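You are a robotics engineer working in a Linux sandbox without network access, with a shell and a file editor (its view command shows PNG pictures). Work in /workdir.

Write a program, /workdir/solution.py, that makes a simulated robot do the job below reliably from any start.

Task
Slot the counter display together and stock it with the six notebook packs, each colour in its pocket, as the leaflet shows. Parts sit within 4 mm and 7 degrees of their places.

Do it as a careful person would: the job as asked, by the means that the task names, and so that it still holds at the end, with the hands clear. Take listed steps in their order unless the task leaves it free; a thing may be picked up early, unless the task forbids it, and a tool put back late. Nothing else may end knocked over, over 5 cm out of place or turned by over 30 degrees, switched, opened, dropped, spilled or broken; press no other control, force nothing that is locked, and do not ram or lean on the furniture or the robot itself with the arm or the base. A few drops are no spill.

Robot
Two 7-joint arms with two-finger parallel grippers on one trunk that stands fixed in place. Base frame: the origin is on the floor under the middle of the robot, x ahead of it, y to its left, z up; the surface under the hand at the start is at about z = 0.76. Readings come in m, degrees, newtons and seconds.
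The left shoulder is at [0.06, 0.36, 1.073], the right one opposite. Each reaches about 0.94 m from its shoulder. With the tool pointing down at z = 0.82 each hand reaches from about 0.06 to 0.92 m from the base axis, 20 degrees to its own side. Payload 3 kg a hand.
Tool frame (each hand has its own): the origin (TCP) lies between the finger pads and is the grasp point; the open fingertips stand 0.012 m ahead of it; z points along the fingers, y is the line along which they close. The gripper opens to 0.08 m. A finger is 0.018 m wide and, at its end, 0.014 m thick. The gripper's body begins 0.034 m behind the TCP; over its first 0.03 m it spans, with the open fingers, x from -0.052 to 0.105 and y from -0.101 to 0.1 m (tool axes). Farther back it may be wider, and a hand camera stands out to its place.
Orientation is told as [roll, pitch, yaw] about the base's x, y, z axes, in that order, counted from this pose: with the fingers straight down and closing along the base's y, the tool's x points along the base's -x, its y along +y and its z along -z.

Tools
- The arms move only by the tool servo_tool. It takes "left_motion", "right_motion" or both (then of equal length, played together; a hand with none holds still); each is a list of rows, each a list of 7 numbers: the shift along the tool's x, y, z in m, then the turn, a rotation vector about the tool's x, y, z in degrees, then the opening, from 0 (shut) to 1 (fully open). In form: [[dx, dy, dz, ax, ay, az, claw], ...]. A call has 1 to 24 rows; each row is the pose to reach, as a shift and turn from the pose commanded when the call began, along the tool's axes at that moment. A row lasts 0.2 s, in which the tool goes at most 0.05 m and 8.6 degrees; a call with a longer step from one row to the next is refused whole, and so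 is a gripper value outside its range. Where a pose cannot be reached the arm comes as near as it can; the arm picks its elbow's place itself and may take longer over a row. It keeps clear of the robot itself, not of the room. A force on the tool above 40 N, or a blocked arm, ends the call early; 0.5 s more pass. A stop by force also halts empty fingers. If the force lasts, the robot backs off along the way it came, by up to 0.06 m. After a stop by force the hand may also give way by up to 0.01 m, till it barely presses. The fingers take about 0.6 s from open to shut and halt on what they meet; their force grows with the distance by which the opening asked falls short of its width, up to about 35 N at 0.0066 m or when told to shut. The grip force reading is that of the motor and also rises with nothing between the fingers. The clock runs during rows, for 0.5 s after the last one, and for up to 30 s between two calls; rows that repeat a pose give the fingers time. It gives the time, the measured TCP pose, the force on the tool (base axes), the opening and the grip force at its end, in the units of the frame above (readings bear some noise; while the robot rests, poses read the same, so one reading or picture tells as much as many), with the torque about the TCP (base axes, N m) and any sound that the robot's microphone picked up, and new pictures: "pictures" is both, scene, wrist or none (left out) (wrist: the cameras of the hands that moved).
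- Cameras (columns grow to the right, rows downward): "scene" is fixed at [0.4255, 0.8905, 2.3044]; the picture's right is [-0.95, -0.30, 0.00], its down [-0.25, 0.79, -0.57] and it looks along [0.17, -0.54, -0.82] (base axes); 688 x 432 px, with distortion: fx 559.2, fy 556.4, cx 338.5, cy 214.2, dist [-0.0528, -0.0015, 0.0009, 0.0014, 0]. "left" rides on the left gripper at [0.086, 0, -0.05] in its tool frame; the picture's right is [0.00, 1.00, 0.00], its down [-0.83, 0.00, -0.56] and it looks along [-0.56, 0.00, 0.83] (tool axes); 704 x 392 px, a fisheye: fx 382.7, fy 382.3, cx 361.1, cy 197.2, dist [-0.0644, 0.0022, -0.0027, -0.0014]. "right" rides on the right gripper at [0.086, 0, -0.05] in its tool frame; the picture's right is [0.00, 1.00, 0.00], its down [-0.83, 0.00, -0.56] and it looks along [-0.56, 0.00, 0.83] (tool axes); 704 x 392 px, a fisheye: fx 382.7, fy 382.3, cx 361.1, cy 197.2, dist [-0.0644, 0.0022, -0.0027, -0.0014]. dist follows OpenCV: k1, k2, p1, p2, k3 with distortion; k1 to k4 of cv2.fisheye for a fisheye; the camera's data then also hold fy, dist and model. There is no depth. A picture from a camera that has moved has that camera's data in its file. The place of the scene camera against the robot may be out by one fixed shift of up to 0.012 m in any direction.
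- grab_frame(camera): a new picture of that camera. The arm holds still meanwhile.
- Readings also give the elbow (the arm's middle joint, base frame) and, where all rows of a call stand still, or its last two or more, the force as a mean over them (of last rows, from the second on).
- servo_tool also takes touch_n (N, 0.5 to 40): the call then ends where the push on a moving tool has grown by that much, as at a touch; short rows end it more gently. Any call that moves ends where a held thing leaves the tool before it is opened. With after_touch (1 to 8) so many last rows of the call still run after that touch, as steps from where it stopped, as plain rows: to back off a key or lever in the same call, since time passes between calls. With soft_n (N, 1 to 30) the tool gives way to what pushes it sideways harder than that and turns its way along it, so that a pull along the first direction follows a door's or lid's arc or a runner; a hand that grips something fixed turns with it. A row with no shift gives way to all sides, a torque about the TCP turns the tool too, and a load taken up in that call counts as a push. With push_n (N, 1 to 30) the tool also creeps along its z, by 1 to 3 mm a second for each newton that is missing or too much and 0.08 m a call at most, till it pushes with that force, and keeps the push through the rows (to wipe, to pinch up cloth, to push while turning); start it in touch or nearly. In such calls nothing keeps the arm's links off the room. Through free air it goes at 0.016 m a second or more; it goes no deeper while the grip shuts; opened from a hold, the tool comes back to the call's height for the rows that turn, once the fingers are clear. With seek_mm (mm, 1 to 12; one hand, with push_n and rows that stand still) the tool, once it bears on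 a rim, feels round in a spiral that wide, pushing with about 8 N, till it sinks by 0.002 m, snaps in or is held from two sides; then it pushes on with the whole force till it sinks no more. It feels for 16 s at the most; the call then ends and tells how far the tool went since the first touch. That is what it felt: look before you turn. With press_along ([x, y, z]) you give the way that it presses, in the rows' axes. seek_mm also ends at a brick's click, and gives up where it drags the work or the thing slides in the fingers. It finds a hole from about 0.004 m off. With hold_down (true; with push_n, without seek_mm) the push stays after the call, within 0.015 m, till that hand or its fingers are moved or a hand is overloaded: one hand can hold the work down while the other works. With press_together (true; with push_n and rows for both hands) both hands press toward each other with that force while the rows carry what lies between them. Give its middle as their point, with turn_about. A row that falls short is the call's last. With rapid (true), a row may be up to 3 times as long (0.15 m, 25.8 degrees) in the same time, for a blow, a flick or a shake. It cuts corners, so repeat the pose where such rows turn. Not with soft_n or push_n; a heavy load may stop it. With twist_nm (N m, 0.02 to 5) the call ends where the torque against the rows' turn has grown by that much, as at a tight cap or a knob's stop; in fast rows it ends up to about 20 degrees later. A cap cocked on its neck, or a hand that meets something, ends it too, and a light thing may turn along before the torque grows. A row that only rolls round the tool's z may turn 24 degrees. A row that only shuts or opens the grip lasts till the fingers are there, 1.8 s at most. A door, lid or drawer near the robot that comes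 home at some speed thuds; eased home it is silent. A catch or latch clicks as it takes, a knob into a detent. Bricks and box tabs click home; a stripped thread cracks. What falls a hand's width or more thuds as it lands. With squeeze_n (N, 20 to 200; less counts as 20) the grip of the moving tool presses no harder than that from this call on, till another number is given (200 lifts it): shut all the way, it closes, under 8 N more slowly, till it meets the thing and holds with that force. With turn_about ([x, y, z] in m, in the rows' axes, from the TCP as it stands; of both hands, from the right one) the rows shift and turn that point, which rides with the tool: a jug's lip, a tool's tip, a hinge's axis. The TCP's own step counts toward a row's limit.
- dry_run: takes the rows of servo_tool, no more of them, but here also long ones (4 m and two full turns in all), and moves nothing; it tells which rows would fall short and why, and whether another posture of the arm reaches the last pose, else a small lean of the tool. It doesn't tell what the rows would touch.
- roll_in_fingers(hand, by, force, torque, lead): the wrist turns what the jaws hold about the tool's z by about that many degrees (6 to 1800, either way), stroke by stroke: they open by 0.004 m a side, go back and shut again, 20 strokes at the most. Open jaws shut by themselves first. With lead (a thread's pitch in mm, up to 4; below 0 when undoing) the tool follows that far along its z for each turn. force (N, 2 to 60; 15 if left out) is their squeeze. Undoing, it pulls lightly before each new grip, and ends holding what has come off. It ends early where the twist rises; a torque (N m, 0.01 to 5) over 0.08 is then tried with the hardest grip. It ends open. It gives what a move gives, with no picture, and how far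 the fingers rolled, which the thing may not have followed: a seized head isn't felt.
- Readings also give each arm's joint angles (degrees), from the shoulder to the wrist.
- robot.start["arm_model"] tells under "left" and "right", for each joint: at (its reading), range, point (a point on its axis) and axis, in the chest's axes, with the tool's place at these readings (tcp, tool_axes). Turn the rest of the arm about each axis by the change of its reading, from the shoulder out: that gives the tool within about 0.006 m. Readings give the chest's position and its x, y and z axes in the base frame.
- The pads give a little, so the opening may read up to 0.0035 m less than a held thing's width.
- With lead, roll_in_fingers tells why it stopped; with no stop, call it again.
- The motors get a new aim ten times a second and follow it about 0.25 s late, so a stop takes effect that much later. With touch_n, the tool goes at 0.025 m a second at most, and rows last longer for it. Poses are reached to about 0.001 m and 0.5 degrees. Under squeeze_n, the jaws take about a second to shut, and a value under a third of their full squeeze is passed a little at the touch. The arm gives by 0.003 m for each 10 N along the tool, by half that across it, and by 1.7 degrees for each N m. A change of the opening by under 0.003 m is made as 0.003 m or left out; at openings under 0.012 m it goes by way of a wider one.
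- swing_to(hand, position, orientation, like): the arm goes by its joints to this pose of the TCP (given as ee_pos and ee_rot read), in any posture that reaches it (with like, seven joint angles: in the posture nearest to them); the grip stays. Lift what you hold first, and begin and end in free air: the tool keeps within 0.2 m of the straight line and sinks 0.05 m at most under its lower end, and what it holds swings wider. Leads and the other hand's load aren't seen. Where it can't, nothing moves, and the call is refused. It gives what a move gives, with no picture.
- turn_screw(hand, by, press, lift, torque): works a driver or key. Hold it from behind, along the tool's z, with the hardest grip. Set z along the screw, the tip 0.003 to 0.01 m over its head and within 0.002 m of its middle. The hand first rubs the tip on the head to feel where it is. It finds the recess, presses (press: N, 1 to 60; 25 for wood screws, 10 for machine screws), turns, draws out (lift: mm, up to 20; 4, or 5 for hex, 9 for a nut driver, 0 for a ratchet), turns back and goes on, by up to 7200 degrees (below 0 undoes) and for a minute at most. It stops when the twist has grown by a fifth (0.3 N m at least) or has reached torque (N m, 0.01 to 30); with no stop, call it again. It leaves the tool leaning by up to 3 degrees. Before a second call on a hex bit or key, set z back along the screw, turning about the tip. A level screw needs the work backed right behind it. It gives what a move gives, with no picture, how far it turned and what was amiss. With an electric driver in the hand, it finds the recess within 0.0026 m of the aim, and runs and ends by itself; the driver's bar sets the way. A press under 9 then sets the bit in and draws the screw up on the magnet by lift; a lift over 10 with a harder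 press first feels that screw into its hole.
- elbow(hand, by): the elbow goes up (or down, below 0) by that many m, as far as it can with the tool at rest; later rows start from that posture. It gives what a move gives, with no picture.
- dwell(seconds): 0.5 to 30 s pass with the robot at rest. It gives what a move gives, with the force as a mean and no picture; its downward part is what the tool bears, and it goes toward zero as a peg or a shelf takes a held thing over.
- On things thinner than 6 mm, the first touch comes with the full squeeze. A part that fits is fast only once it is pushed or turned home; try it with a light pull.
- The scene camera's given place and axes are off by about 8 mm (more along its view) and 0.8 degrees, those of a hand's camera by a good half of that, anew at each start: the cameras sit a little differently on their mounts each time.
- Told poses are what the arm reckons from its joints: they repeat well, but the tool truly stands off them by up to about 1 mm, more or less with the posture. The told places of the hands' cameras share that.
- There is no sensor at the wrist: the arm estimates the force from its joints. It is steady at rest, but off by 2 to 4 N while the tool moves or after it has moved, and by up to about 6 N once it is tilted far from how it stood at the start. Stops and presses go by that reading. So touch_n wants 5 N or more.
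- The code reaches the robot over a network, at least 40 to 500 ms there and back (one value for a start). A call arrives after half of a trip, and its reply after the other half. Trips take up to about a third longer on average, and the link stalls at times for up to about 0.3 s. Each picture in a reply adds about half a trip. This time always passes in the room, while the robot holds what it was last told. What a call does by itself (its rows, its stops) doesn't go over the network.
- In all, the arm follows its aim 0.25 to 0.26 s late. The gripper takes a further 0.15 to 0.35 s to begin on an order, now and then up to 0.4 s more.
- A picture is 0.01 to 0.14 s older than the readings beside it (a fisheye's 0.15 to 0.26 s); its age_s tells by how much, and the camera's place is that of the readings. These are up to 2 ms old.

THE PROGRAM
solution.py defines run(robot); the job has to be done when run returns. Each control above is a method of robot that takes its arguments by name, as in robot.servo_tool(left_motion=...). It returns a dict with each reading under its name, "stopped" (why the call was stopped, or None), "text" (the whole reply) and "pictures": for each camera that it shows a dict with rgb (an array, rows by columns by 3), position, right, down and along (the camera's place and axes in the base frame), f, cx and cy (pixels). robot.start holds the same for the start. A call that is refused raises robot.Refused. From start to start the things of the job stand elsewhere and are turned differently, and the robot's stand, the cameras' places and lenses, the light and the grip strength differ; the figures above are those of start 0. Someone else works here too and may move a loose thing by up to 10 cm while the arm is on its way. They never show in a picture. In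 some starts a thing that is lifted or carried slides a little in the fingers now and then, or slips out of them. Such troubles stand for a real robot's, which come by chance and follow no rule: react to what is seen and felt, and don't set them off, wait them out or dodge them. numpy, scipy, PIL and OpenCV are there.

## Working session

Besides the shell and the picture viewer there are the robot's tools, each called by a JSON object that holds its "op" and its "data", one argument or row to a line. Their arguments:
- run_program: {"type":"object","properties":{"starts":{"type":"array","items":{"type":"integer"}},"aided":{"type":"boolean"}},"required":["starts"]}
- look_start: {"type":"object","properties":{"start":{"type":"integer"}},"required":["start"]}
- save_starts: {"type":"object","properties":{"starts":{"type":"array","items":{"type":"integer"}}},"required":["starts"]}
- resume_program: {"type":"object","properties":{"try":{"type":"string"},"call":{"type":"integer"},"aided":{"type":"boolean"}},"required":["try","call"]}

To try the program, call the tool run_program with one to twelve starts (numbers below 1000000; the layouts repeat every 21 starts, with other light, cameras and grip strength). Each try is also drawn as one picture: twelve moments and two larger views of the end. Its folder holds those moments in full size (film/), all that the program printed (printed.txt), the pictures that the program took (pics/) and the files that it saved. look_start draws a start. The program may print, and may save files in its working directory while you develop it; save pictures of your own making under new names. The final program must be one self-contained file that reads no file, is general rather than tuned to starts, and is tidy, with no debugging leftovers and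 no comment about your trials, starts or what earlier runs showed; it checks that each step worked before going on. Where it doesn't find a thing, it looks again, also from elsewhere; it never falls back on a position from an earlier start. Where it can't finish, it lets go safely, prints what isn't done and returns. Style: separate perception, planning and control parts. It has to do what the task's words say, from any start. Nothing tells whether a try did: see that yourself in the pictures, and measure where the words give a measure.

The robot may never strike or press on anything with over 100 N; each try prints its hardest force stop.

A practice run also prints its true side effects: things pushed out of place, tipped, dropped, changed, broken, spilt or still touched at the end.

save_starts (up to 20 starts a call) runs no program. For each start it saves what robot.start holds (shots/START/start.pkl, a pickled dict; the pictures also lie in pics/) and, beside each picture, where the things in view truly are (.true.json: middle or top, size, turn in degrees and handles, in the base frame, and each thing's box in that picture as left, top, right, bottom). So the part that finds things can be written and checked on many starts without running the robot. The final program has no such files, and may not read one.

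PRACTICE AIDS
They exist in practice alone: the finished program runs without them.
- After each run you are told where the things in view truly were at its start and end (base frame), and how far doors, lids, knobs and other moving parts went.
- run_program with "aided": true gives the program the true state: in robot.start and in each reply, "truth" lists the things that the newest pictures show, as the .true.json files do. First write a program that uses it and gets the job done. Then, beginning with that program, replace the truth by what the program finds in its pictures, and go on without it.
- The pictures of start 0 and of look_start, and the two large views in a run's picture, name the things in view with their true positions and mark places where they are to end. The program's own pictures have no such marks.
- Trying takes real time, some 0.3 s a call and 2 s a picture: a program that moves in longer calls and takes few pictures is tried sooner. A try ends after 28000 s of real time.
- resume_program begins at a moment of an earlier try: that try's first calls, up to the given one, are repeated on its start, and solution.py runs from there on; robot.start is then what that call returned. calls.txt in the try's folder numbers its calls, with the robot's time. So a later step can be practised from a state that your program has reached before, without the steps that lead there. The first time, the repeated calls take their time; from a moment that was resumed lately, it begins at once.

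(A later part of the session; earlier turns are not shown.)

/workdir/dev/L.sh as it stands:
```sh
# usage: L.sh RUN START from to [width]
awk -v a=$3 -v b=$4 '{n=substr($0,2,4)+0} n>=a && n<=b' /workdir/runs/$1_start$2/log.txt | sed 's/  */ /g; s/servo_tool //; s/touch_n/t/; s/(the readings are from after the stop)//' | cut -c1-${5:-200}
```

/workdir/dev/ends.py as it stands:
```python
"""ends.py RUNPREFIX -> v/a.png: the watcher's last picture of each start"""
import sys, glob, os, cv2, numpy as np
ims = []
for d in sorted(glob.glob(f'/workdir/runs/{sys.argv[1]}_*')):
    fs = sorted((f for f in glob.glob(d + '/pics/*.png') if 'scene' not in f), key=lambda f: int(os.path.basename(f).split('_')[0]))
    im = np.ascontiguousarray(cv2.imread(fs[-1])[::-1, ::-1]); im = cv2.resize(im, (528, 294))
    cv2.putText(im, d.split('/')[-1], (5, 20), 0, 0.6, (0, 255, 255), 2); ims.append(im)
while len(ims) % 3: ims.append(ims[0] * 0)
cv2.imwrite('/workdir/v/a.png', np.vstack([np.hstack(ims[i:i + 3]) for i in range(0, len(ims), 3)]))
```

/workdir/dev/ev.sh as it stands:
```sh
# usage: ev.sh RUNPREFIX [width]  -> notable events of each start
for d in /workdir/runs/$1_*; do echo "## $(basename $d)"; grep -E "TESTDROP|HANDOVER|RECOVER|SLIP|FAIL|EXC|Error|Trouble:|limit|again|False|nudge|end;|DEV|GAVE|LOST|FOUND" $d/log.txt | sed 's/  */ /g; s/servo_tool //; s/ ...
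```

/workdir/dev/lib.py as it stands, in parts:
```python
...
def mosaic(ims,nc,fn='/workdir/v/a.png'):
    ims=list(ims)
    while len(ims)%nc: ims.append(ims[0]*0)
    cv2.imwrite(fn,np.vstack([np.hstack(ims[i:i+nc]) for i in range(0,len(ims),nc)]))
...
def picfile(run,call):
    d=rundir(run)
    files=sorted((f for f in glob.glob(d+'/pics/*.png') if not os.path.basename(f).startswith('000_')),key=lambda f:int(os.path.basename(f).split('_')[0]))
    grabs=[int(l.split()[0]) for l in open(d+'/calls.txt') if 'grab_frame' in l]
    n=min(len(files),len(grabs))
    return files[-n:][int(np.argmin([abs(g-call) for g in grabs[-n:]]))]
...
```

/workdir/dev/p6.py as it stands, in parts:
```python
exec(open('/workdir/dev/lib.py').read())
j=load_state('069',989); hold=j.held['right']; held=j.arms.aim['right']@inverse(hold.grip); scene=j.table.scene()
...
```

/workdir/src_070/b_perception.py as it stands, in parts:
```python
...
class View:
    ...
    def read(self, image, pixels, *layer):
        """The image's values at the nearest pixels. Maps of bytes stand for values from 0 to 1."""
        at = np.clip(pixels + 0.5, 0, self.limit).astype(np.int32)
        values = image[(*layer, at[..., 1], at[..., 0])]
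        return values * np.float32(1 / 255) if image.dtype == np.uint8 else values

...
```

{"op": "run_program", "data": {
  "starts": [53,54,56,59]
}}

```text
start 53: the program ran to its end; ended at 2295 s after 1131 calls; force stops 2, the hardest at 40 N; side effects: none; picture: runs/071_start53/film.png
truly, at the start (base frame, m): display plinth middle [0.808, -0.111, 0.773], turned 93.0 degrees; stepped side panel middle [0.782, 0.231, 0.842], turned -91.0 degrees; stepped side panel middle [0.822, 0.23, 0.842], turned -91.0 degrees; stepped side panel middle [0.862, 0.229, 0.842], turned -91.0 degrees; price board middle [0.622, 0.226, 0.788], turned -91.0 degrees; low cross board middle [0.702, 0.224, 0.803], turned -91.0 degrees; high cross board middle [0.742, 0.223, 0.818], turned -91.0 degrees; tall cross board middle [0.902, 0.219, 0.833], turned -91.0 degrees; low riser middle [0.654, -0.058, 0.775], turned 88.0 degrees; low riser middle [0.542, 0.038, 0.775], turned -16.0 degrees; tall riser middle [0.587, -0.308, 0.79], turned 67.0 degrees; tall riser middle [0.624, -0.162, 0.79], turned 9.0 degrees; blue notebook pack middle [0.73, -0.474, 0.839], turned -91.0 degrees; orange notebook pack middle [0.792, -0.345, 0.839], turned -91.0 degrees; red notebook pack middle [0.672, -0.343, 0.839], turned -91.0 degrees; green notebook pack middle [0.79, -0.475, 0.839], turned -91.0 degrees
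truly, at the end (base frame, m): display plinth middle [0.52, -0.09, 0.773], turned -91.0 degrees; stepped side panel middle [0.511, 0.02, 0.844], turned -1.0 degrees; stepped side panel middle [0.509, -0.09, 0.844], turned -1.0 degrees; stepped side panel middle [0.507, -0.2, 0.845], turned -1.0 degrees; price board middle [0.453, -0.089, 0.808], turned -91.0 degrees; low cross board middle [0.491, -0.09, 0.824], turned -91.0 degrees; high cross board middle [0.529, -0.09, 0.838], turned -91.0 degrees; tall cross board middle [0.567, -0.091, 0.854], turned -91.0 degrees; blue notebook pack middle [0.474, -0.035, 0.859], turned -91.0 degrees; orange notebook pack middle [0.471, -0.144, 0.859], turned -91.0 degrees; red notebook pack middle [0.512, -0.036, 0.889], turned -91.0 degrees; green notebook pack middle [0.51, -0.148, 0.889], turned -91.0 degrees; pink notebook pack middle [0.55, -0.036, 0.919], turned -92.0 degrees; purple notebook pack middle [0.548, -0.146, 0.919], turned -91.0 degrees; forked post middle [0.595, -0.035, 0.896], turned -1.0 degrees; forked post middle [0.593, -0.146, 0.896], turned -1.0 degrees
Trying again: the left hand fell short of its goal.
Trying again: the header does not go in.
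Trying again: the header does not go in.
Trying again: the header does not go in.
Trying again: the header does not go in.
The display is built and stocked.
[1127 2282.0]   part header True (-1.26 0.32 -0.48 | 0.45 0.18 -0.13) sup 0.89

start 54: the program ran to its end; ended at 1889 s after 886 calls; force stops 0; side effects: none; picture: runs/071_start54/film.png
truly, at the start (base frame, m): display plinth middle [0.788, 0.036, 0.773], turned -100.0 degrees; stepped side panel middle [0.786, 0.381, 0.842], turned -86.0 degrees; stepped side panel middle [0.826, 0.384, 0.842], turned -86.0 degrees; stepped side panel middle [0.866, 0.387, 0.842], turned -86.0 degrees; price board middle [0.627, 0.362, 0.788], turned -86.0 degrees; low cross board middle [0.707, 0.367, 0.803], turned -86.0 degrees; high cross board middle [0.747, 0.37, 0.818], turned -86.0 degrees; tall cross board middle [0.906, 0.38, 0.833], turned -86.0 degrees; low riser middle [0.548, 0.188, 0.775], turned 75.0 degrees; low riser middle [0.557, 0.049, 0.775], turned -14.0 degrees; tall riser middle [0.577, -0.283, 0.79], turned -7.0 degrees; tall riser middle [0.548, -0.085, 0.79], turned -81.0 degrees; blue notebook pack middle [0.741, -0.361, 0.839], turned -91.0 degrees; orange notebook pack middle [0.804, -0.233, 0.839], turned -91.0 degrees; red notebook pack middle [0.684, -0.23, 0.839], turned -91.0 degrees; green notebook pack middle [0.801, -0.362, 0.839], turned -91.0 degrees
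truly, at the end (base frame, m): display plinth middle [0.522, 0.031, 0.773], turned -91.0 degrees; stepped side panel middle [0.513, 0.141, 0.844], turned -1.0 degrees; stepped side panel middle [0.511, 0.031, 0.844], turned -1.0 degrees; stepped side panel middle [0.509, -0.079, 0.844], turned -1.0 degrees; price board middle [0.455, 0.031, 0.809], turned -91.0 degrees; low cross board middle [0.493, 0.031, 0.824], turned -91.0 degrees; high cross board middle [0.531, 0.031, 0.839], turned -91.0 degrees; tall cross board middle [0.569, 0.03, 0.854], turned -91.0 degrees; blue notebook pack middle [0.475, 0.084, 0.859], turned -91.0 degrees; orange notebook pack middle [0.474, -0.024, 0.859], turned -91.0 degrees; red notebook pack middle [0.513, 0.085, 0.889], turned -91.0 degrees; green notebook pack middle [0.512, -0.026, 0.889], turned -91.0 degrees; pink notebook pack middle [0.551, 0.084, 0.919], turned -91.0 degrees; purple notebook pack middle [0.55, -0.025, 0.919], turned -91.0 degrees; forked post middle [0.597, 0.085, 0.896], turned -1.0 degrees; forked post middle [0.595, -0.026, 0.895], turned -1.0 degrees
The display is built and stocked.
[ 882 1875.0]   part header True (-0.50 0.24 -0.78 | 0.37 0.36 -0.13) sup 0.88

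start 56: the program ran to its end; ended at 1718 s after 963 calls; force stops 0; side effects: none; picture: runs/071_start56/film.png
truly, at the start (base frame, m): display plinth middle [0.796, 0.044, 0.773], turned -77.0 degrees; stepped side panel middle [0.773, 0.368, 0.842], turned -89.0 degrees; stepped side panel middle [0.813, 0.369, 0.842], turned -89.0 degrees; stepped side panel middle [0.853, 0.37, 0.842], turned -89.0 degrees; price board middle [0.613, 0.355, 0.788], turned -89.0 degrees; low cross board middle [0.693, 0.357, 0.803], turned -89.0 degrees; high cross board middle [0.733, 0.358, 0.818], turned -89.0 degrees; tall cross board middle [0.893, 0.362, 0.833], turned -89.0 degrees; low riser middle [0.503, -0.081, 0.775], turned -63.0 degrees; low riser middle [0.598, -0.03, 0.775], turned -63.0 degrees; tall riser middle [0.598, 0.085, 0.79], turned -177.0 degrees; tall riser middle [0.56, -0.309, 0.79], turned 109.0 degrees; blue notebook pack middle [0.716, -0.32, 0.839], turned -92.0 degrees; orange notebook pack middle [0.781, -0.192, 0.839], turned -92.0 degrees; red notebook pack middle [0.661, -0.187, 0.839], turned -92.0 degrees; green notebook pack middle [0.776, -0.322, 0.839], turned -92.0 degrees
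truly, at the end (base frame, m): display plinth middle [0.519, 0.05, 0.773], turned -90.0 degrees; stepped side panel middle [0.508, 0.16, 0.844], turned 0.0 degrees; stepped side panel middle [0.509, 0.05, 0.844], turned 0.0 degrees; stepped side panel middle [0.51, -0.06, 0.844], turned 0.0 degrees; price board middle [0.453, 0.049, 0.809], turned -90.0 degrees; low cross board middle [0.491, 0.049, 0.824], turned -90.0 degrees; high cross board middle [0.528, 0.049, 0.838], turned -90.0 degrees; tall cross board middle [0.567, 0.049, 0.854], turned -90.0 degrees; blue notebook pack middle [0.472, 0.103, 0.859], turned -90.0 degrees; orange notebook pack middle [0.472, -0.007, 0.859], turned -90.0 degrees; red notebook pack middle [0.51, 0.102, 0.889], turned -90.0 degrees; green notebook pack middle [0.511, -0.007, 0.889], turned -90.0 degrees; pink notebook pack middle [0.549, 0.106, 0.919], turned -90.0 degrees; purple notebook pack middle [0.548, -0.007, 0.919], turned -90.0 degrees; forked post middle [0.593, 0.105, 0.895], turned 0.0 degrees; forked post middle [0.594, -0.004, 0.895], turned 0.0 degrees
Trying again: the header does not go in.
Trying again: the header does not go in.
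The display is built and stocked.
[ 960 1707.5]   part header True (0.57 0.46 -1.01 | 0.69 -0.21 0.28) sup 0.92

start 59: the program ran to its end; ended at 1498 s after 815 calls; force stops 0; side effects: none; picture: runs/071_start59/film.png
truly, at the start (base frame, m): display plinth middle [0.749, 0.058, 0.773], turned -31.0 degrees; stepped side panel middle [0.78, 0.374, 0.842], turned -90.0 degrees; stepped side panel middle [0.82, 0.374, 0.842], turned -90.0 degrees; stepped side panel middle [0.86, 0.374, 0.842], turned -90.0 degrees; price board middle [0.62, 0.365, 0.788], turned -90.0 degrees; low cross board middle [0.7, 0.365, 0.803], turned -90.0 degrees; high cross board middle [0.74, 0.365, 0.818], turned -90.0 degrees; tall cross board middle [0.9, 0.365, 0.833], turned -90.0 degrees; low riser middle [0.541, 0.287, 0.775], turned -1.0 degrees; low riser middle [0.476, -0.099, 0.775], turned -68.0 degrees; tall riser middle [0.451, -0.225, 0.79], turned 173.0 degrees; tall riser middle [0.553, -0.328, 0.79], turned -33.0 degrees; blue notebook pack middle [0.736, -0.337, 0.839], turned -92.0 degrees; orange notebook pack middle [0.802, -0.21, 0.839], turned -92.0 degrees; red notebook pack middle [0.682, -0.205, 0.839], turned -92.0 degrees; green notebook pack middle [0.796, -0.34, 0.839], turned -92.0 degrees
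truly, at the end (base frame, m): display plinth middle [0.516, 0.05, 0.773], turned -88.0 degrees; stepped side panel middle [0.503, 0.16, 0.844], turned 2.0 degrees; stepped side panel middle [0.506, 0.05, 0.844], turned 2.0 degrees; stepped side panel middle [0.509, -0.06, 0.844], turned 2.0 degrees; price board middle [0.449, 0.048, 0.808], turned -88.0 degrees; low cross board middle [0.487, 0.05, 0.823], turned -89.0 degrees; high cross board middle [0.525, 0.051, 0.838], turned -88.0 degrees; tall cross board middle [0.563, 0.052, 0.853], turned -88.0 degrees; blue notebook pack middle [0.468, 0.103, 0.859], turned -88.0 degrees; orange notebook pack middle [0.47, -0.007, 0.859], turned -88.0 degrees; red notebook pack middle [0.504, 0.105, 0.889], turned -88.0 degrees; green notebook pack middle [0.508, -0.008, 0.889], turned -89.0 degrees; pink notebook pack middle [0.543, 0.106, 0.919], turned -88.0 degrees; purple notebook pack middle [0.546, -0.006, 0.919], turned -89.0 degrees; forked post middle [0.592, -0.003, 0.895], turned 2.0 degrees; forked post middle [0.589, 0.108, 0.896], turned 1.0 degrees
The display is built and stocked.
[ 811 1486.1]   part header True (-1.31 0.90 -0.69 | 0.69 0.48 0.03) sup 0.94
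```

```bash
cd /workdir; bash dev/ev.sh 071 200; python dev/ends.py 071
```

```text
## 071_start53
[ 57 151.9] nudge tall riser (586.7 -308.4 760.0 | -0.00 0.00 66.84) ()
[ 122 312.4] . {} STOP row 9 (right hand): the force on the tool passed its limit a l [0.5621 0.0328 0.7871] F[-1.3, 1.5, -1.3] w0.0 r [ 0.3749 -0.2119 0.7861] F[-0.4, -1.4, 2.9] w0.0078
[ 126 319.0] Trouble: the right hand fell short of its goal
[ 126 319.0] TRAVEL FAIL right (374.7 -212.9 855.8 | 0.20 0.20 6.80) -> (425.3 -113.2 987.9 | 0.00 0.00 25.00) at (411.0 -141.3 988.0 | 0.20 0.40 19.90) q [33.5, -5.7, -9.1, 165.6, -1.9, 20.2, 19.4] -
[ 138 353.2] . {} STOP row 10 (right hand): the force on the tool passed its limit l [0.5392 0.0478 0.7871] F[0.0, 0.5, -1.0] w0.0 r [ 0.3979 -0.2269 0.7872] F[-0.1, -0.2, 2.7] w0.01
[ 378 905.7] Trouble: the left hand fell short of its goal
[ 378 905.7] TRAVEL FAIL left (777.2 174.1 891.1 | 0.03 0.09 87.23) -> (777.2 173.6 891.0 | 0.00 -0.00 87.42) at (777.0 176.2 921.7 | 0.10 0.30 86.90) q [163.8, -53.4, -133.3, 73.4, -38.4, 69.1, 118.8
[ 378 905.7] RECOVER
[ 996 2046.1] Trouble: the header does not go in
[ 996 2046.1] RECOVER
[1033 2110.0] Trouble: the header does not go in
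[1033 2110.0] RECOVER
[1071 2174.9] Trouble: the header does not go in
[1071 2174.9] RECOVER
[1097 2226.1] Trouble: the header does not go in
[1097 2226.1] RECOVER
[1131 2294.6] end; cpu 167
## 071_start54
[ 886 1889.0] end; cpu 129
## 071_start56
[ 55 141.3] nudge tall riser (559.3 -310.7 760.0 | -0.00 0.00 108.66) ()
[ 905 1606.5] Trouble: the header does not go in
[ 905 1606.5] RECOVER
[ 923 1647.3] Trouble: the header does not go in
[ 923 1647.3] RECOVER
[ 963 1717.9] end; cpu 143
## 071_start59
[ 815 1498.0] end; cpu 117
```

View /workdir/v/a.png

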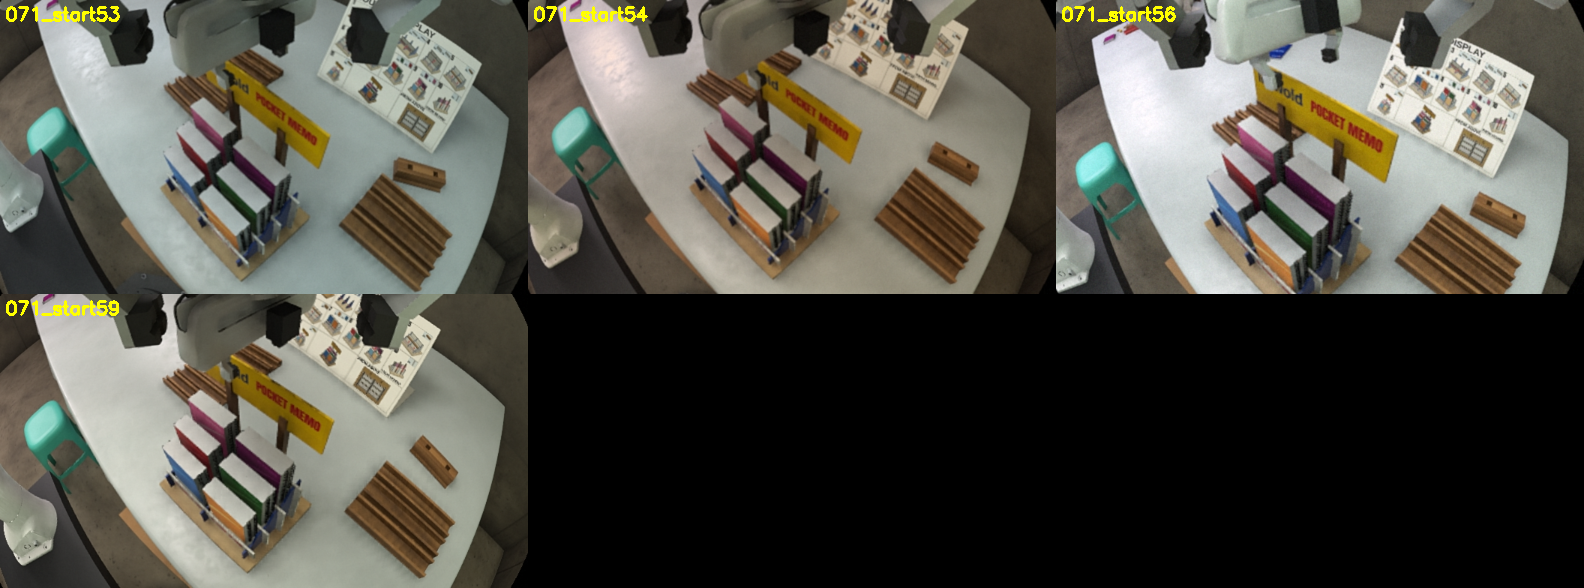

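```bash
cd /workdir; bash dev/L.sh 071 53 960 1131 190 | grep -v unwind; echo; bash dev/L.sh 071 56 870 963 190 | grep -v unwind
```

```text
[ 963 1977.8] part post True (0.12 -0.02 -0.23 | -0.01 0.12 -0.18) sup 0.77
[ 963 1977.8] ===== fit header
[ 963 1977.8] TRUEUP (-55.0 74.5 8.0 | 0.15 0.39 -89.77)
[ 968 1987.9] part post True (0.23 -0.01 -0.00 | 0.10 -0.10 0.28) sup 0.85
[ 968 1987.9] trued (-55.0 74.5 8.0 | 0.00 0.00 -90.00)
[ 968 1987.9] TRUEUP (55.0 74.4 7.8 | -0.01 0.12 -90.18)
[ 973 2000.3] part post True (0.05 -0.03 -0.07 | -0.06 0.00 -0.34) sup 0.84
[ 973 2000.3] trued (55.0 74.5 8.0 | 0.00 0.00 -90.00)
[ 975 2005.8] confirm board rack True (-1.47 -0.32 0.00 | -0.00 -0.00 0.11) sup 0.76
[ 975 2005.8] part header True (-0.00 -0.00 0.00 | -0.00 0.00 0.00) sup 0.94
[ 978 2014.2] . {'t': 8.0} l [0.6624 0.2275 0.813 ] F[0.6, -0.2, -0.8] w0.0151
[ 980 2016.6] close_on header left (0.0 0.0 47.0 | 0.00 0.00 0.00) tool (662.4 227.2 813.0 | -0.00 -0.00 -92.45) True w 0.004
[ 980 2016.6] lift header left
[ 986 2029.6] held True moved (1.33 0.33 1.55 | 0.07 0.42 0.02) disp (0.14 -0.31 -0.55 | -0.02 0.02 -0.06) rel (0.9 74.3 311.1 | 0.10 0.39 0.04) sup 0.04 0.77
[ 988 2035.8] . {'t': 8} l [ 0.5965 -0.0905 1.073 ] F[1.2, 1.3, -1.8] w0.004
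[ 990 2035.8] confirm plinth True (-0.09 1.29 0.55 | 0.02 -0.02 0.04) sup 0.61
[ 990 2035.8] held True moved (-0.55 0.73 1.38 | 0.04 1.32 -0.05) disp (0.22 -1.01 -0.75 | -0.12 0.02 0.12) rel (-0.8 74.8 269.9 | -0.04 1.22 -0.20) sup 0.48 0.76
[ 995 2044.4] . {'t': 8.0} STOP row 7 (left hand): touch l [ 0.5974 -0.0911 1.0706] F[-0.5, 1.7, -0.3] w0.004
[ 995 2044.4] lower 33.9 left 32.5
[ 995 2044.4] NOT IN
[ 996 2046.1] Trouble: the header does not go in
[ 996 2046.1] RECOVER
[ 996 2046.1] ===== fit header
[ 998 2052.1] TRUEUP (-55.0 74.5 8.0 | 0.00 0.00 -90.00)
[1002 2059.2] confirm plinth True (0.41 -1.25 0.75 | 0.12 -0.02 0.06) sup 0.68
[1002 2059.2] part post True (0.19 -0.08 -0.17 | 0.25 0.11 0.50) sup 0.84
[1002 2059.2] trued (-55.0 74.5 8.0 | 0.00 0.00 -90.00)
[1002 2059.2] TRUEUP (55.0 74.5 8.0 | 0.00 0.00 -90.00)
[1006 2067.2] confirm plinth True (-0.87 0.76 0.00 | -0.00 -0.00 -0.07) sup 0.75
[1006 2067.2] part post True (0.12 -0.01 -0.22 | 0.06 0.08 -0.26) sup 0.80
[1006 2067.2] trued (55.0 74.5 8.0 | 0.00 0.00 -90.00)
[1011 2081.6] held True moved (-0.32 0.05 0.67 | 0.09 0.13 0.03) disp (-0.53 0.39 0.52 | 0.04 0.06 -0.03) rel (-0.7 74.0 307.6 | 0.05 0.11 0.31) sup 0.03 0.85
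[1013 2087.6] . {'t': 8} l [ 0.5966 -0.0902 1.0723] F[0.1, 0.5, -2.2] w0.004
[1015 2087.6] held True moved (-0.17 0.38 0.40 | 0.06 0.38 -0.01) disp (0.08 -0.81 -0.59 | -0.12 0.05 0.00) rel (-0.5 74.5 270.1 | 0.18 0.49 0.18) sup 0.05 0.71
[1021 2093.8] held True moved (-0.21 0.27 -0.19 | 0.07 0.47 -0.00) disp (0.24 -0.88 -0.56 | -0.17 0.02 -0.06) rel (0.2 74.9 268.7 | 0.14 0.60 -0.21) sup 0.03 0.72
[1027 2100.0] confirm plinth True (-0.45 0.91 0.56 | 0.17 -0.02 0.05) sup 0.59
[1027 2100.0] held True moved (-0.72 0.14 -0.71 | 0.08 0.15 0.01) disp (-0.31 -0.95 -0.37 | -0.20 0.07 -0.04) rel (-0.1 72.8 268.4 | 0.07 0.40 0.10) sup 0.11 0.77
[1032 2108.3] . {'t': 8.0} STOP row 7 (left hand): touch l [ 0.5954 -0.0904 1.0704] F[0.9, 1.4, -0.7] w0.004
[1032 2108.3] lower 33.5 left 32.2
[1032 2108.3] NOT IN
[1033 2110.0] Trouble: the header does not go in
[1033 2110.0] RECOVER
[1033 2110.0] ===== fit header
[1035 2115.9] TRUEUP (-55.0 74.5 8.0 | 0.00 0.00 -90.00)
[1039 2123.7] confirm plinth True (1.01 -0.31 0.37 | 0.20 -0.07 0.14) sup 0.65
[1039 2123.7] part post True (0.41 -0.03 -0.31 | 0.08 0.09 0.94) sup 0.82
[1039 2123.7] trued (-55.0 74.5 8.0 | 0.00 0.00 -90.00)
[1039 2123.7] TRUEUP (55.0 74.5 8.0 | 0.00 0.00 -90.00)
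[1043 2131.8] part post True (0.09 -0.03 -0.23 | 0.04 0.06 -0.24) sup 0.81
[1043 2131.8] trued (55.0 74.5 8.0 | 0.00 0.00 -90.00)
[1049 2146.0] held True moved (-0.71 0.67 -1.87 | 0.07 0.12 -0.01) disp (0.07 -0.77 -0.66 | -0.10 0.04 -0.05) rel (-0.3 74.6 307.8 | -0.13 -0.15 -0.09) sup 0.05 0.89
[1051 2152.0] . {'t': 8} l [ 0.5962 -0.0914 1.0734] F[0.4, 1.3, -1.4] w0.004
[1053 2152.0] confirm plinth True (0.72 1.27 0.66 | 0.10 -0.04 0.09) sup 0.63
[1053 2152.0] held True moved (1.02 0.16 0.67 | 0.09 -0.11 0.03) disp (-0.16 -1.16 -0.89 | -0.16 0.05 0.02) rel (0.7 74.0 269.5 | -0.05 -0.27 -0.15) sup 0.29 0.79
[1059 2158.2] confirm plinth True (-0.61 0.91 0.90 | 0.16 -0.05 0.05) sup 0.60
[1059 2158.2] held True moved (-0.09 0.02 -0.07 | 0.09 0.17 0.02) disp (0.17 -1.11 -0.82 | -0.17 0.03 -0.08) rel (-0.2 75.3 267.9 | -0.04 -0.08 0.37) sup 0.29 0.84
[1065 2164.5] confirm plinth True (-0.10 0.92 0.82 | 0.17 -0.03 0.08) sup 0.62
[1065 2164.5] held True moved (-0.01 0.16 -0.04 | 0.09 0.06 0.01) disp (0.25 -1.14 -0.74 | -0.20 0.04 -0.05) rel (0.6 74.8 268.6 | -0.02 -0.03 0.34) sup 0.33 0.82
[1070 2173.2] . {'t': 8.0} STOP row 8 (left hand): touch l [ 0.5987 -0.0904 1.0703] F[0.2, 1.0, -0.6] w0.004
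[1070 2173.2] lower 33.4 left 31.2
[1070 2173.2] NOT IN
[1071 2174.9] Trouble: the header does not go in
[1071 2174.9] RECOVER
[1071 2174.9] ===== fit header
[1073 2180.8] TRUEUP (-55.0 74.5 8.0 | 0.00 0.00 -90.00)
[1077 2187.7] confirm plinth True (-0.13 -0.70 0.74 | 0.20 -0.04 0.21) sup 0.66
[1077 2187.7] part post True (0.04 -0.10 -0.35 | 0.18 0.11 0.76) sup 0.88
[1077 2187.7] trued (-55.0 74.5 8.0 | 0.00 0.00 -90.00)
[1077 2187.7] TRUEUP (55.0 74.5 8.0 | 0.00 0.00 -90.00)
[1081 2195.9] part post True (0.13 -0.03 -0.32 | 0.05 0.06 -0.32) sup 0.82
[1081 2195.9] trued (55.0 74.5 8.0 | 0.00 0.00 -90.00)
[1087 2210.0] confirm plinth True (-0.91 0.76 0.00 | 0.00 0.00 0.04) sup 0.60
[1087 2210.0] held True moved (-1.26 0.15 -0.69 | 0.08 0.39 0.03) disp (0.40 -1.26 -1.03 | -0.13 0.03 -0.20) rel (-1.1 74.7 308.1 | 0.11 0.37 0.18) sup 0.17 0.87
[1089 2216.0] . {'t': 8} l [ 0.5963 -0.091 1.0725] F[0.2, 0.6, -2.9] w0.004
[1091 2216.0] confirm plinth True (0.67 1.92 1.03 | 0.13 -0.03 0.14) sup 0.63
[1091 2216.0] held True moved (1.28 0.23 0.07 | 0.09 -0.17 0.06) disp (0.32 -1.30 -1.19 | -0.14 0.02 -0.00) rel (0.5 74.5 268.1 | 0.03 -0.19 0.07) sup 0.24 0.78
[1096 2224.4] . {'t': 8.0} STOP row 7 (left hand): touch l [ 0.5965 -0.0917 1.0703] F[0.7, 1.2, -0.2] w0.004
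[1096 2224.4] lower 32.8 left 30.9
[1096 2224.4] NOT IN
[1097 2226.1] Trouble: the header does not go in
[1097 2226.1] RECOVER
[1097 2226.1] ===== fit header
[1098 2230.9] TRUEUP (-55.0 74.5 8.0 | 0.00 0.00 -90.00)
[1102 2237.8] confirm plinth True (-0.38 -0.69 1.19 | 0.14 -0.02 0.10) sup 0.67
[1102 2237.8] part post True (0.25 -0.05 -0.32 | 0.14 0.08 0.91) sup 0.86
[1102 2237.8] trued (-55.0 74.5 8.0 | 0.00 0.00 -90.00)
[1102 2237.8] TRUEUP (55.0 74.5 8.0 | 0.00 0.00 -90.00)
[1106 2245.8] confirm plinth True (-0.81 0.73 0.00 | -0.00 0.00 -0.06) sup 0.76
[1106 2245.8] part post True (-0.06 -0.05 -0.26 | 0.02 0.14 -0.27) sup 0.82
[1106 2245.8] trued (55.0 74.5 8.0 | 0.00 0.00 -90.00)
[1111 2258.8] held True moved (-1.40 0.86 1.84 | 0.04 0.87 -0.08) disp (-0.60 -0.21 0.16 | -0.12 0.10 -0.18) rel (-1.8 73.7 310.2 | 0.06 0.50 0.30) sup 0.42 0.81
[1113 2265.0] . {'t': 8} l [ 0.5958 -0.0913 1.0719] F[0.7, 1.1, -2.2] w0.004
[1115 2265.0] held True moved (-0.27 0.70 0.30 | 0.04 0.21 -0.08) disp (-0.21 -0.61 -0.26 | -0.14 0.01 -0.06) rel (0.1 74.3 268.8 | -0.03 0.40 -0.41) sup 0.35 0.71
[1120 2275.2] . {'t': 8.0} STOP row 17 (left hand): touch l [ 0.5969 -0.0903 1.046 ] F[1.0, 0.1, -2.0] w0.004
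[1120 2275.2] lower 33.3 left 7.9
[1122 2275.2] held True moved (0.35 0.19 0.01 | 0.07 -0.04 0.03) disp (-0.22 -0.26 0.10 | -0.11 0.06 -0.16) rel (-1.0 74.4 242.5 | -0.12 0.01 0.38) sup 0.29 0.86
[1122 2275.2] inserted, height 4.0 drop 0.0
[1127 2282.0] confirm plinth True (0.61 -1.49 -0.10 | 0.11 -0.06 0.32) sup 0.72
[1127 2282.0] part header True (-1.26 0.32 -0.48 | 0.45 0.18 -0.13) sup 0.89
[1131 2294.6] end; cpu 167

[ 871 1553.9] confirm board rack True (-2.35 -0.18 -0.00 | -0.00 -0.00 0.15) sup 0.78
[ 871 1553.9] part header True (-0.00 0.00 0.00 | -0.00 -0.00 0.00) sup 0.93
[ 874 1561.8] . {'t': 8.0} l [0.6505 0.3565 0.813 ] F[0.3, -2.1, -0.1] w0.015
[ 876 1563.8] close_on header left (0.0 0.0 47.0 | 0.00 0.00 0.00) tool (650.4 356.9 813.0 | -0.00 -0.00 -88.85) True w 0.004
[ 876 1563.8] lift header left
[ 883 1579.6] held True moved (3.02 0.39 2.35 | 0.05 0.04 0.03) disp (-0.40 -0.55 0.19 | -0.20 0.07 -0.06) rel (2.3 73.1 309.4 | 0.05 0.27 0.29) sup 0.11 0.69
[ 885 1586.0] . {'t': 8} l [0.5963 0.0513 1.0714] F[0.6, -2.1, -0.3] w0.004
[ 887 1586.0] held True moved (-1.17 0.36 0.70 | 0.06 1.00 0.01) disp (0.37 -0.59 -0.49 | -0.11 -0.00 0.02) rel (-0.5 75.2 268.1 | -0.02 1.34 -0.27) sup 0.33 0.82
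[ 893 1591.1] confirm plinth True (-0.59 0.65 0.49 | 0.11 0.00 0.02) sup 0.64
[ 893 1591.1] held True moved (-0.24 0.36 0.89 | 0.07 0.25 -0.01) disp (0.06 -0.72 -0.27 | -0.17 0.06 -0.01) rel (-0.5 75.2 268.4 | 0.14 0.43 -0.30) sup 0.12 0.80
[ 899 1596.5] held True moved (-0.03 0.21 0.02 | 0.06 0.20 0.01) disp (0.11 -0.67 -0.47 | -0.13 0.06 -0.03) rel (-0.2 74.6 268.0 | -0.11 0.54 0.25) sup 0.12 0.80
[ 904 1604.7] . {'t': 8.0} STOP row 11 (left hand): touch l [0.5952 0.0508 1.059 ] F[-0.9, -0.5, -0.7] w0.004
[ 904 1604.7] lower 33.3 left 21.7
[ 904 1604.7] NOT IN
[ 905 1606.5] Trouble: the header does not go in
[ 905 1606.5] RECOVER
[ 905 1606.5] ===== fit header
[ 907 1611.5] TRUEUP (-55.0 74.5 8.0 | 0.00 0.00 90.00)
[ 911 1618.0] part post True (-0.12 0.09 -0.18 | -0.04 -0.21 0.84) sup 0.72
[ 911 1618.0] trued (-55.0 74.5 8.0 | 0.00 0.00 90.00)
[ 911 1618.0] TRUEUP (55.0 74.5 8.0 | 0.00 0.00 90.00)
[ 915 1625.3] part post True (0.04 0.06 -0.02 | -0.10 -0.06 -0.10) sup 0.77
[ 915 1625.3] trued (55.0 74.5 8.0 | 0.00 0.00 90.00)
[ 920 1639.2] held True moved (-9.07 -0.02 3.69 | -0.03 10.09 -0.01) disp (0.74 1.30 -0.28 | 0.03 0.11 0.07) rel (-9.8 70.6 311.8 | -0.06 9.97 -0.23) sup 0.21 0.80
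[ 922 1646.0] . {'t': 8} STOP row 14 (left hand): touch l [0.5972 0.049 1.0694] F[-1.4, -1.2, 0.8] w0.004
[ 923 1647.3] Trouble: the header does not go in
[ 923 1647.3] RECOVER
[ 923 1647.3] ===== fit header
[ 925 1652.5] TRUEUP (-55.0 74.5 8.0 | 0.00 0.00 90.00)
[ 929 1659.1] confirm plinth True (0.43 -2.86 0.28 | -0.03 -0.11 -0.04) sup 0.66
[ 929 1659.1] part post True (-0.35 0.01 -0.14 | -0.04 -0.24 0.53) sup 0.81
[ 929 1659.1] trued (-55.0 74.5 8.0 | 0.00 0.00 90.00)
[ 929 1659.1] TRUEUP (55.0 74.5 8.0 | 0.00 0.00 90.00)
[ 933 1666.5] part post True (0.22 0.11 -0.23 | -0.13 -0.20 -0.38) sup 0.74
[ 933 1666.5] trued (55.0 74.5 8.0 | 0.00 0.00 90.00)
[ 938 1680.1] confirm plinth True (-0.60 0.82 0.00 | 0.00 0.00 0.11) sup 0.64
[ 938 1680.1] held True moved (-1.22 0.34 -6.32 | 0.06 0.42 0.02) disp (0.07 -2.78 -0.42 | -0.04 0.09 0.24) rel (0.0 77.2 301.3 | 0.30 0.40 -0.38) sup 0.08 0.82
[ 940 1686.0] . {'t': 8} l [0.5941 0.0509 1.0733] F[-1.0, -2.6, -0.9] w0.004
[ 942 1686.0] confirm plinth True (-0.03 0.99 0.42 | 0.04 -0.09 -0.19) sup 0.58
[ 942 1686.0] held True moved (0.28 0.49 0.10 | 0.19 -0.07 0.14) disp (-0.28 -0.41 0.01 | -0.07 0.07 -0.05) rel (-0.4 74.6 267.4 | -0.04 0.05 0.38) sup 0.61 0.88
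[ 948 1691.5] confirm plinth True (0.69 1.73 -0.01 | 0.07 -0.07 -0.04) sup 0.64
[ 948 1691.5] held True moved (-0.06 0.14 -0.41 | 0.07 -0.01 0.03) disp (-0.31 -2.46 -0.46 | -0.09 0.04 0.18) rel (0.1 75.8 267.9 | -0.14 0.08 -0.36) sup 0.15 0.88
[ 953 1701.3] . {'t': 8.0} STOP row 18 (left hand): touch l [0.5949 0.0498 1.0444] F[0.9, -1.9, -0.4] w0.004
[ 953 1701.3] lower 32.5 left 3.6
[ 955 1701.3] confirm plinth True (0.29 2.53 0.47 | 0.09 -0.04 -0.21) sup 0.69
[ 955 1701.3] held True moved (0.29 0.17 -0.15 | 0.06 0.17 0.04) disp (-0.38 -1.99 -0.52 | -0.10 0.04 0.14) rel (0.9 75.2 238.5 | -0.14 0.25 0.21) sup 0.15 0.81
[ 955 1701.3] inserted, height -0.0 drop 0.0
[ 960 1707.5] confirm plinth True (1.54 1.06 0.52 | 0.10 -0.04 -0.28) sup 0.75
[ 960 1707.5] part header True (0.57 0.46 -1.01 | 0.69 -0.21 0.28) sup 0.92
[ 963 1717.9] end; cpu 143
```

```bash
cd /workdir; grep -n -i "post\|header" src/a_model.py | head -60
```

```text
184:POST_SIDE, POST_LENGTH, POST_SLOT = 0.014, 0.2555, 0.025
228:def post_shape():
230:    half, slot, bevel, top, floor = POST_SIDE / 2, 0.0024, 0.0012, POST_LENGTH, POST_LENGTH - POST_SLOT
232:    shape = Shape().plate(side + [(-x, z) for x, z in reversed(side)], POST_SIDE)
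260:    "header": board_shape(0.075, ()),
264:    "post": post_shape(),
267:    "post stand": Shape().block(0.15, 0.06, 0.005, foot=False).block(0.15, 0.04, 0.0335, 0.005, foot=False),
276:PRINTED = {"header": 0.0, "price board": -0.125}    # from where on their fronts bear red words
277:KIND_COLOUR = {"panel": "navy", "header": "yellow", "pack": "white", **dict.fromkeys(BOARD_HEIGHT, "white")}
289:              for row, kind in enumerate(("price board", "header", "low board", "high board",
292:POST_STAND = [("post", pose((x, 0, 0.004), yaw=90)) for x in (-0.04, 0.04)]
293:MOST_LEAN = {"board rack": 4.2, "post stand": 1.4}      # of the parts that stand loosely in them
309:def post_place(x):
313:HEADER_PLACE = pose((0, HOLE_Y, PLINTH_TOP - SLOT_DEPTH + POST_LENGTH - POST_SLOT))
330:    return steps + [Step("post", post_place(x)) for x in HOLE_X] + [Step("header", HEADER_PLACE)]
358:        return self.kind == "post" or "riser" in self.kind or plain_board and self.fallen
```

```bash
cd /workdir; sed -n 175,345p src/a_model.py; grep -h "part header True" runs/0{51,64,71}_*/log.txt | awk 'NR%1==0' | grep -v "(-*0.00 " | cut -c1-100 | head -40; for d in runs/0{51,64,71}_*; do echo -n "$d: "; awk '/fit header/{f=1} f&&/lower 3[0-9]/{printf "%s ", $NF} END{print ""}' $d/log.txt; done
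```

```text
PLATE = 0.004                                   # thickness of panels and boards
PLINTH_TOP, SLOT_DEPTH = 0.026, 0.018
SLOT_X, SLOT_Y = (-0.11, 0.0, 0.11), -0.0105
HOLE_X, HOLE_Y = (-0.055, 0.055), 0.0745
NOTCH_AT = (-0.0567, -0.0189, 0.0189, 0.0567)   # along a panel, from its low end
NOTCH_ENTRY = 0.0265                            # how high a board is when it enters the notches
BOARD_HEIGHT = {"price board": 0.045, "low board": 0.075, "high board": 0.105, "tall board": 0.135}
POST_SIDE, POST_LENGTH, POST_SLOT = 0.014, 0.2555, 0.025
PACK_THICKNESS = 0.029
RACK_FLOOR = 0.006


def plinth_shape():
    shape = Shape().block(0.27, 0.193, PLINTH_TOP)
    for x in SLOT_X:
        shape.recess((x, SLOT_Y), 0.0046, 0.1412, PLINTH_TOP, SLOT_DEPTH)
    for x in HOLE_X:
        shape.recess((x, HOLE_Y), 0.0148, 0.0148, PLINTH_TOP, SLOT_DEPTH)
    return shape


def panel_shape():
    shape, flat, notch, bevel, t = Shape(), 0.0133, 0.0024, 0.0018, PLATE / 2
    outline = [(-0.07, bevel), (-0.07 + bevel, 0), (0.07 - bevel, 0), (0.07, bevel)]
    for at, height in reversed(list(zip(NOTCH_AT, BOARD_HEIGHT.values()))):
        top = height + SLOT_DEPTH
        outline += [(at + flat, top), (at + notch + bevel, top), (at + notch, top - bevel),
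                    (at + notch, top - 0.028), (at - notch, top - 0.028), (at - notch, top - bevel),
                    (at - notch - bevel, top), (at - flat, top)]
        shape.fill([at - flat, -t, 0], [at - notch, t, top])
        shape.fill([at - notch, -t, 0], [at + notch, t, top - 0.028])
        shape.fill([at + notch, -t, 0], [at + flat, t, top])
        if at < NOTCH_AT[-1]:
            shape.fill([at + flat, -t, 0], [at + flat + 0.0056, t, top + 0.007])
            shape.fill([at + flat + 0.0056, -t, 0], [at + flat + 0.0112, t, top + 0.022])
    return shape.plate(outline, PLATE)


def board_shape(height, slots=SLOT_X):
    shape, slot, bevel, t, deep = Shape(), 0.0024, 0.0018, PLATE / 2, height - 0.0275
    outline, left = [(-0.125, height), (-0.125, 0)], -0.125
    for x in slots:
        outline += [(x - slot - bevel, 0), (x - slot, bevel), (x - slot, deep),
                    (x + slot, deep), (x + slot, bevel), (x + slot + bevel, 0)]
        shape.fill([left, -t, 0], [x - slot, t, height])
        shape.fill([x - slot, -t, deep], [x + slot, t, height])
        left = x + slot
    shape.fill([left, -t, 0], [0.125, t, height])
    return shape.plate(outline + [(0.125, 0), (0.125, height)], PLATE)


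def post_shape():
    """Its slot runs along its y."""
    half, slot, bevel, top, floor = POST_SIDE / 2, 0.0024, 0.0012, POST_LENGTH, POST_LENGTH - POST_SLOT
    side = [(half, 0), (half, top), (slot + bevel, top), (slot, top - bevel), (slot, floor)]
    shape = Shape().plate(side + [(-x, z) for x, z in reversed(side)], POST_SIDE)
    shape.fill([-half, -half, 0], [half, half, floor])
    return shape.fill([-half, -half, floor], [-slot, half, top]).fill([slot, -half, floor], [half, half, top])


def pack_shape():
    tray = Shape().block(0.1, 0.03, 0.034)
    return tray.block(0.09, PACK_THICKNESS, 0.147, 0.034, foot=False)


def board_rack_shape():
    shape = Shape().block(0.2, 0.297, RACK_FLOOR, along=(1,))
    for row, side in itertools.product(range(8), (-1, 1)):
        shape.block(0.2, 0.006, 0.022, RACK_FLOOR, (0, -0.14 + 0.04 * row + side * 0.0055), foot=False)
    return shape


def pack_rack_shape():
    shape = Shape().block(0.252, 0.166, RACK_FLOOR, along=(1,))
    for y, side in itertools.product((-0.06, 0, 0.06), (-1, 1)):
        shape.block(0.252, 0.006, 0.026, RACK_FLOOR, (0, y + side * 0.02), foot=False)
    return shape


SHAPES = {
    "plinth": plinth_shape(),
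    "panel": panel_shape(),
    **{name: board_shape(height) for name, height in BOARD_HEIGHT.items()},
    "header": board_shape(0.075, ()),
    "low riser": Shape().block(0.101, 0.03, 0.03),
    "tall riser": Shape().block(0.101, 0.03, 0.06),
    "pack": pack_shape(),
    "post": post_shape(),
    "board rack": board_rack_shape(),
    "pack rack": pack_rack_shape(),
    "post stand": Shape().block(0.15, 0.06, 0.005, foot=False).block(0.15, 0.04, 0.0335, 0.005, foot=False),
}

# Colours as (red - green, blue - green) over the sum, after balancing on the table.
COLOURS = {
    "white": (0.0, -0.01), "wood": (0.11, -0.11), "yellow": (0.12, -0.38), "navy": (-0.10, 0.30),
    "red": (0.52, 0.0), "pink": (0.28, 0.12), "purple": (0.32, 0.23), "blue": (-0.28, 0.29),
    "green": (-0.42, -0.33), "orange": (0.30, -0.29),
}
PRINTED = {"header": 0.0, "price board": -0.125}    # from where on their fronts bear red words
KIND_COLOUR = {"panel": "navy", "header": "yellow", "pack": "white", **dict.fromkeys(BOARD_HEIGHT, "white")}

# The leaflet's pockets, by rows from the front, each as (left, right).
POCKETS = (("blue", "orange"), ("red", "green"), ("pink", "purple"))
POCKET_FLOOR = (0.0, 0.03, 0.06)
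# No finger fits into a pocket beside a part, so these are let go from up to this high over its floor.
POCKETED = {"low riser": 0.103, "tall riser": 0.123, "pack": 0.014}
# A part that has slid in the fingers may be let go higher still, while its place already guides it.
GUIDED = {**dict.fromkeys(BOARD_HEIGHT, 0.02), "pack": 0.02}

# What the racks hold, and where.
BOARD_RACK = [(kind, pose((-0.009 * (kind == "panel"), -0.14 + 0.04 * row, RACK_FLOOR)))
              for row, kind in enumerate(("price board", "header", "low board", "high board",
                                          "panel", "panel", "panel", "tall board"))]
PACK_RACK = [("pack", pose((x, y, RACK_FLOOR))) for y in (-0.06, 0, 0.06) for x in (-0.065, 0.065)]
POST_STAND = [("post", pose((x, 0, 0.004), yaw=90)) for x in (-0.04, 0.04)]
MOST_LEAN = {"board rack": 4.2, "post stand": 1.4}      # of the parts that stand loosely in them


def panel_place(x):
    return pose((x, SLOT_Y, PLINTH_TOP - SLOT_DEPTH), yaw=90)


def board_place(kind):
    return pose((0, SLOT_Y + NOTCH_AT[list(BOARD_HEIGHT).index(kind)], PLINTH_TOP))


def pocket_place(row, side, height=0.0):
    y = SLOT_Y + (NOTCH_AT[row] + NOTCH_AT[row + 1]) / 2
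    return pose(((-0.055, 0.055)[side], y, PLINTH_TOP + height))


def post_place(x):
    return pose((x, HOLE_Y, PLINTH_TOP - SLOT_DEPTH), yaw=90)


HEADER_PLACE = pose((0, HOLE_Y, PLINTH_TOP - SLOT_DEPTH + POST_LENGTH - POST_SLOT))


class Step:
    """One of the leaflet's steps: the name of a part and its place on the plinth, later the part itself."""

    def __init__(self, name, place):
        self.name, self.place, self.part = name, place, None


def leaflet():
    steps = [Step("panel", panel_place(x)) for x in SLOT_X]
    steps += [Step(kind, board_place(kind)) for kind in BOARD_HEIGHT]
    steps += [Step(kind, pocket_place(row, side)) for row, kind in ((1, "low riser"), (2, "tall riser"))
              for side in (0, 1)]
    steps += [Step(f"{colour} pack", pocket_place(row, side, POCKET_FLOOR[row]))
              for row, colours in enumerate(POCKETS) for side, colour in enumerate(colours)]
    return steps + [Step("post", post_place(x)) for x in HOLE_X] + [Step("header", HEADER_PLACE)]


class Body:
    """A thing in the room, where it is believed to be."""

    def __init__(self, kind, place, shape=None):
        self.kind, self.pose = kind, place
        self.shape = shape or SHAPES[kind]
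        self.colour = KIND_COLOUR.get(kind, "wood")
        self.name = kind
        self.snags = []                 # grips that did not work
        self.misses = 0                 # how often it did not go into its place
        self.homes = []                 # poses that it may fall into
        self.fallen = False

[ 853 1685.5]   part header True (-0.07 -0.05 -0.00 | -0.04 -0.00 -0.01) sup 0.91
[ 881 1739.0]   part header True (-0.56 -0.06 0.16 | -0.02 0.41 0.02) sup 0.84
[ 464  923.4]   part header True (-0.01 0.52 -0.00 | 0.42 0.00 -0.04) sup 0.93
[ 950 1770.0]   part header True (-0.01 0.35 0.00 | 0.29 -0.00 -0.06) sup 0.91
[ 987 1826.9]   part header True (-1.39 0.81 -0.67 | 0.64 0.57 -0.06) sup 0.80
[ 879 1583.1]   part header True (0.06 1.28 -0.34 | 0.95 0.33 -0.01) sup 0.88
[ 994 2024.7]   part header True (-0.60 0.25 0.05 | 0.24 0.34 -0.03) sup 0.88
[ 864 1651.3]   part header True (0.01 0.20 0.00 | 0.15 -0.00 -0.02) sup 0.93
[ 893 1707.8]   part header True (0.10 -0.06 -0.44 | 0.11 0.40 -0.28) sup 0.86
[ 820 1685.1]   part header True (-0.40 0.25 -0.20 | 0.16 0.42 0.21) sup 0.87
[ 974 1875.4]   part header True (-0.68 -0.11 -0.51 | 0.06 0.15 0.10) sup 0.85
[ 839 1644.5]   part header True (-1.92 0.92 -0.46 | 0.72 0.57 -0.06) sup 0.91
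[ 850 1644.2]   part header True (-0.57 -0.04 -0.47 | 0.13 0.40 0.15) sup 0.88
[ 370  893.2]   part header True (-0.03 0.56 -0.00 | 0.44 -0.00 -0.04) sup 0.86
[ 836 1880.4]   part header True (-0.03 -0.09 0.00 | -0.07 -0.00 0.01) sup 0.93
[ 866 1941.2]   part header True (-1.21 0.15 -0.20 | 0.11 0.44 0.10) sup 0.92
[ 825 1546.6]   part header True (-0.67 0.18 -0.56 | 0.22 0.58 -0.10) sup 0.83
[ 864 1740.7]   part header True (-0.87 -0.45 -0.01 | -0.04 0.20 0.44) sup 0.83
[1127 2282.0]   part header True (-1.26 0.32 -0.48 | 0.45 0.18 -0.13) sup 0.89
[ 855 1819.9]   part header True (-0.01 -0.43 -0.00 | -0.35 -0.00 -0.01) sup 0.93
[ 882 1875.0]   part header True (-0.50 0.24 -0.78 | 0.37 0.36 -0.13) sup 0.88
[ 960 1707.5]   part header True (0.57 0.46 -1.01 | 0.69 -0.21 0.28) sup 0.92
[ 781 1435.4]   part header True (-0.01 0.61 0.00 | 0.50 -0.00 -0.07) sup 0.93
[ 811 1486.1]   part header True (-1.31 0.90 -0.69 | 0.69 0.48 0.03) sup 0.94
runs/051_start31: 5.8 
runs/051_start34: 7.3 
runs/051_start36: 6.2 
runs/051_start37: 4.0 
runs/051_start39: 4.9 
runs/051_start40: 4.5 
runs/051_start41: 6.1 
runs/051_start43: 6.7 
runs/064_start45: 6.7 
runs/064_start46: 
runs/064_start49: 5.8 
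runs/064_start50: 5.1 
runs/064_start51: 6.7 
runs/071_start53: 32.5 32.2 31.2 30.9 7.9 
runs/071_start54: 4.5 
runs/071_start56: 21.7 3.6 
runs/071_start59: 5.2 
```

```bash
cd /workdir; cat > dev/hd.py <<'E'
exec(open('/workdir/dev/lib.py').read())
run=sys.argv[1]; ims=[]
for c in map(int,sys.argv[2:]):
    f=picfile(run,c); im=cv2.imread(f)[::-1,::-1]; im=cv2.resize(np.ascontiguousarray(im),None,fx=1.35,fy=1.35,interpolation=cv2.INTER_CUBIC); cv2.putText(im,str(c),(5,22),0,0.8,(0,255,255),2); ims.append(im)
mosaic(ims,2)
E
python dev/hd.py 071_start53 989 990 1114 1115 1121 1122
```

```text
(no output)
```

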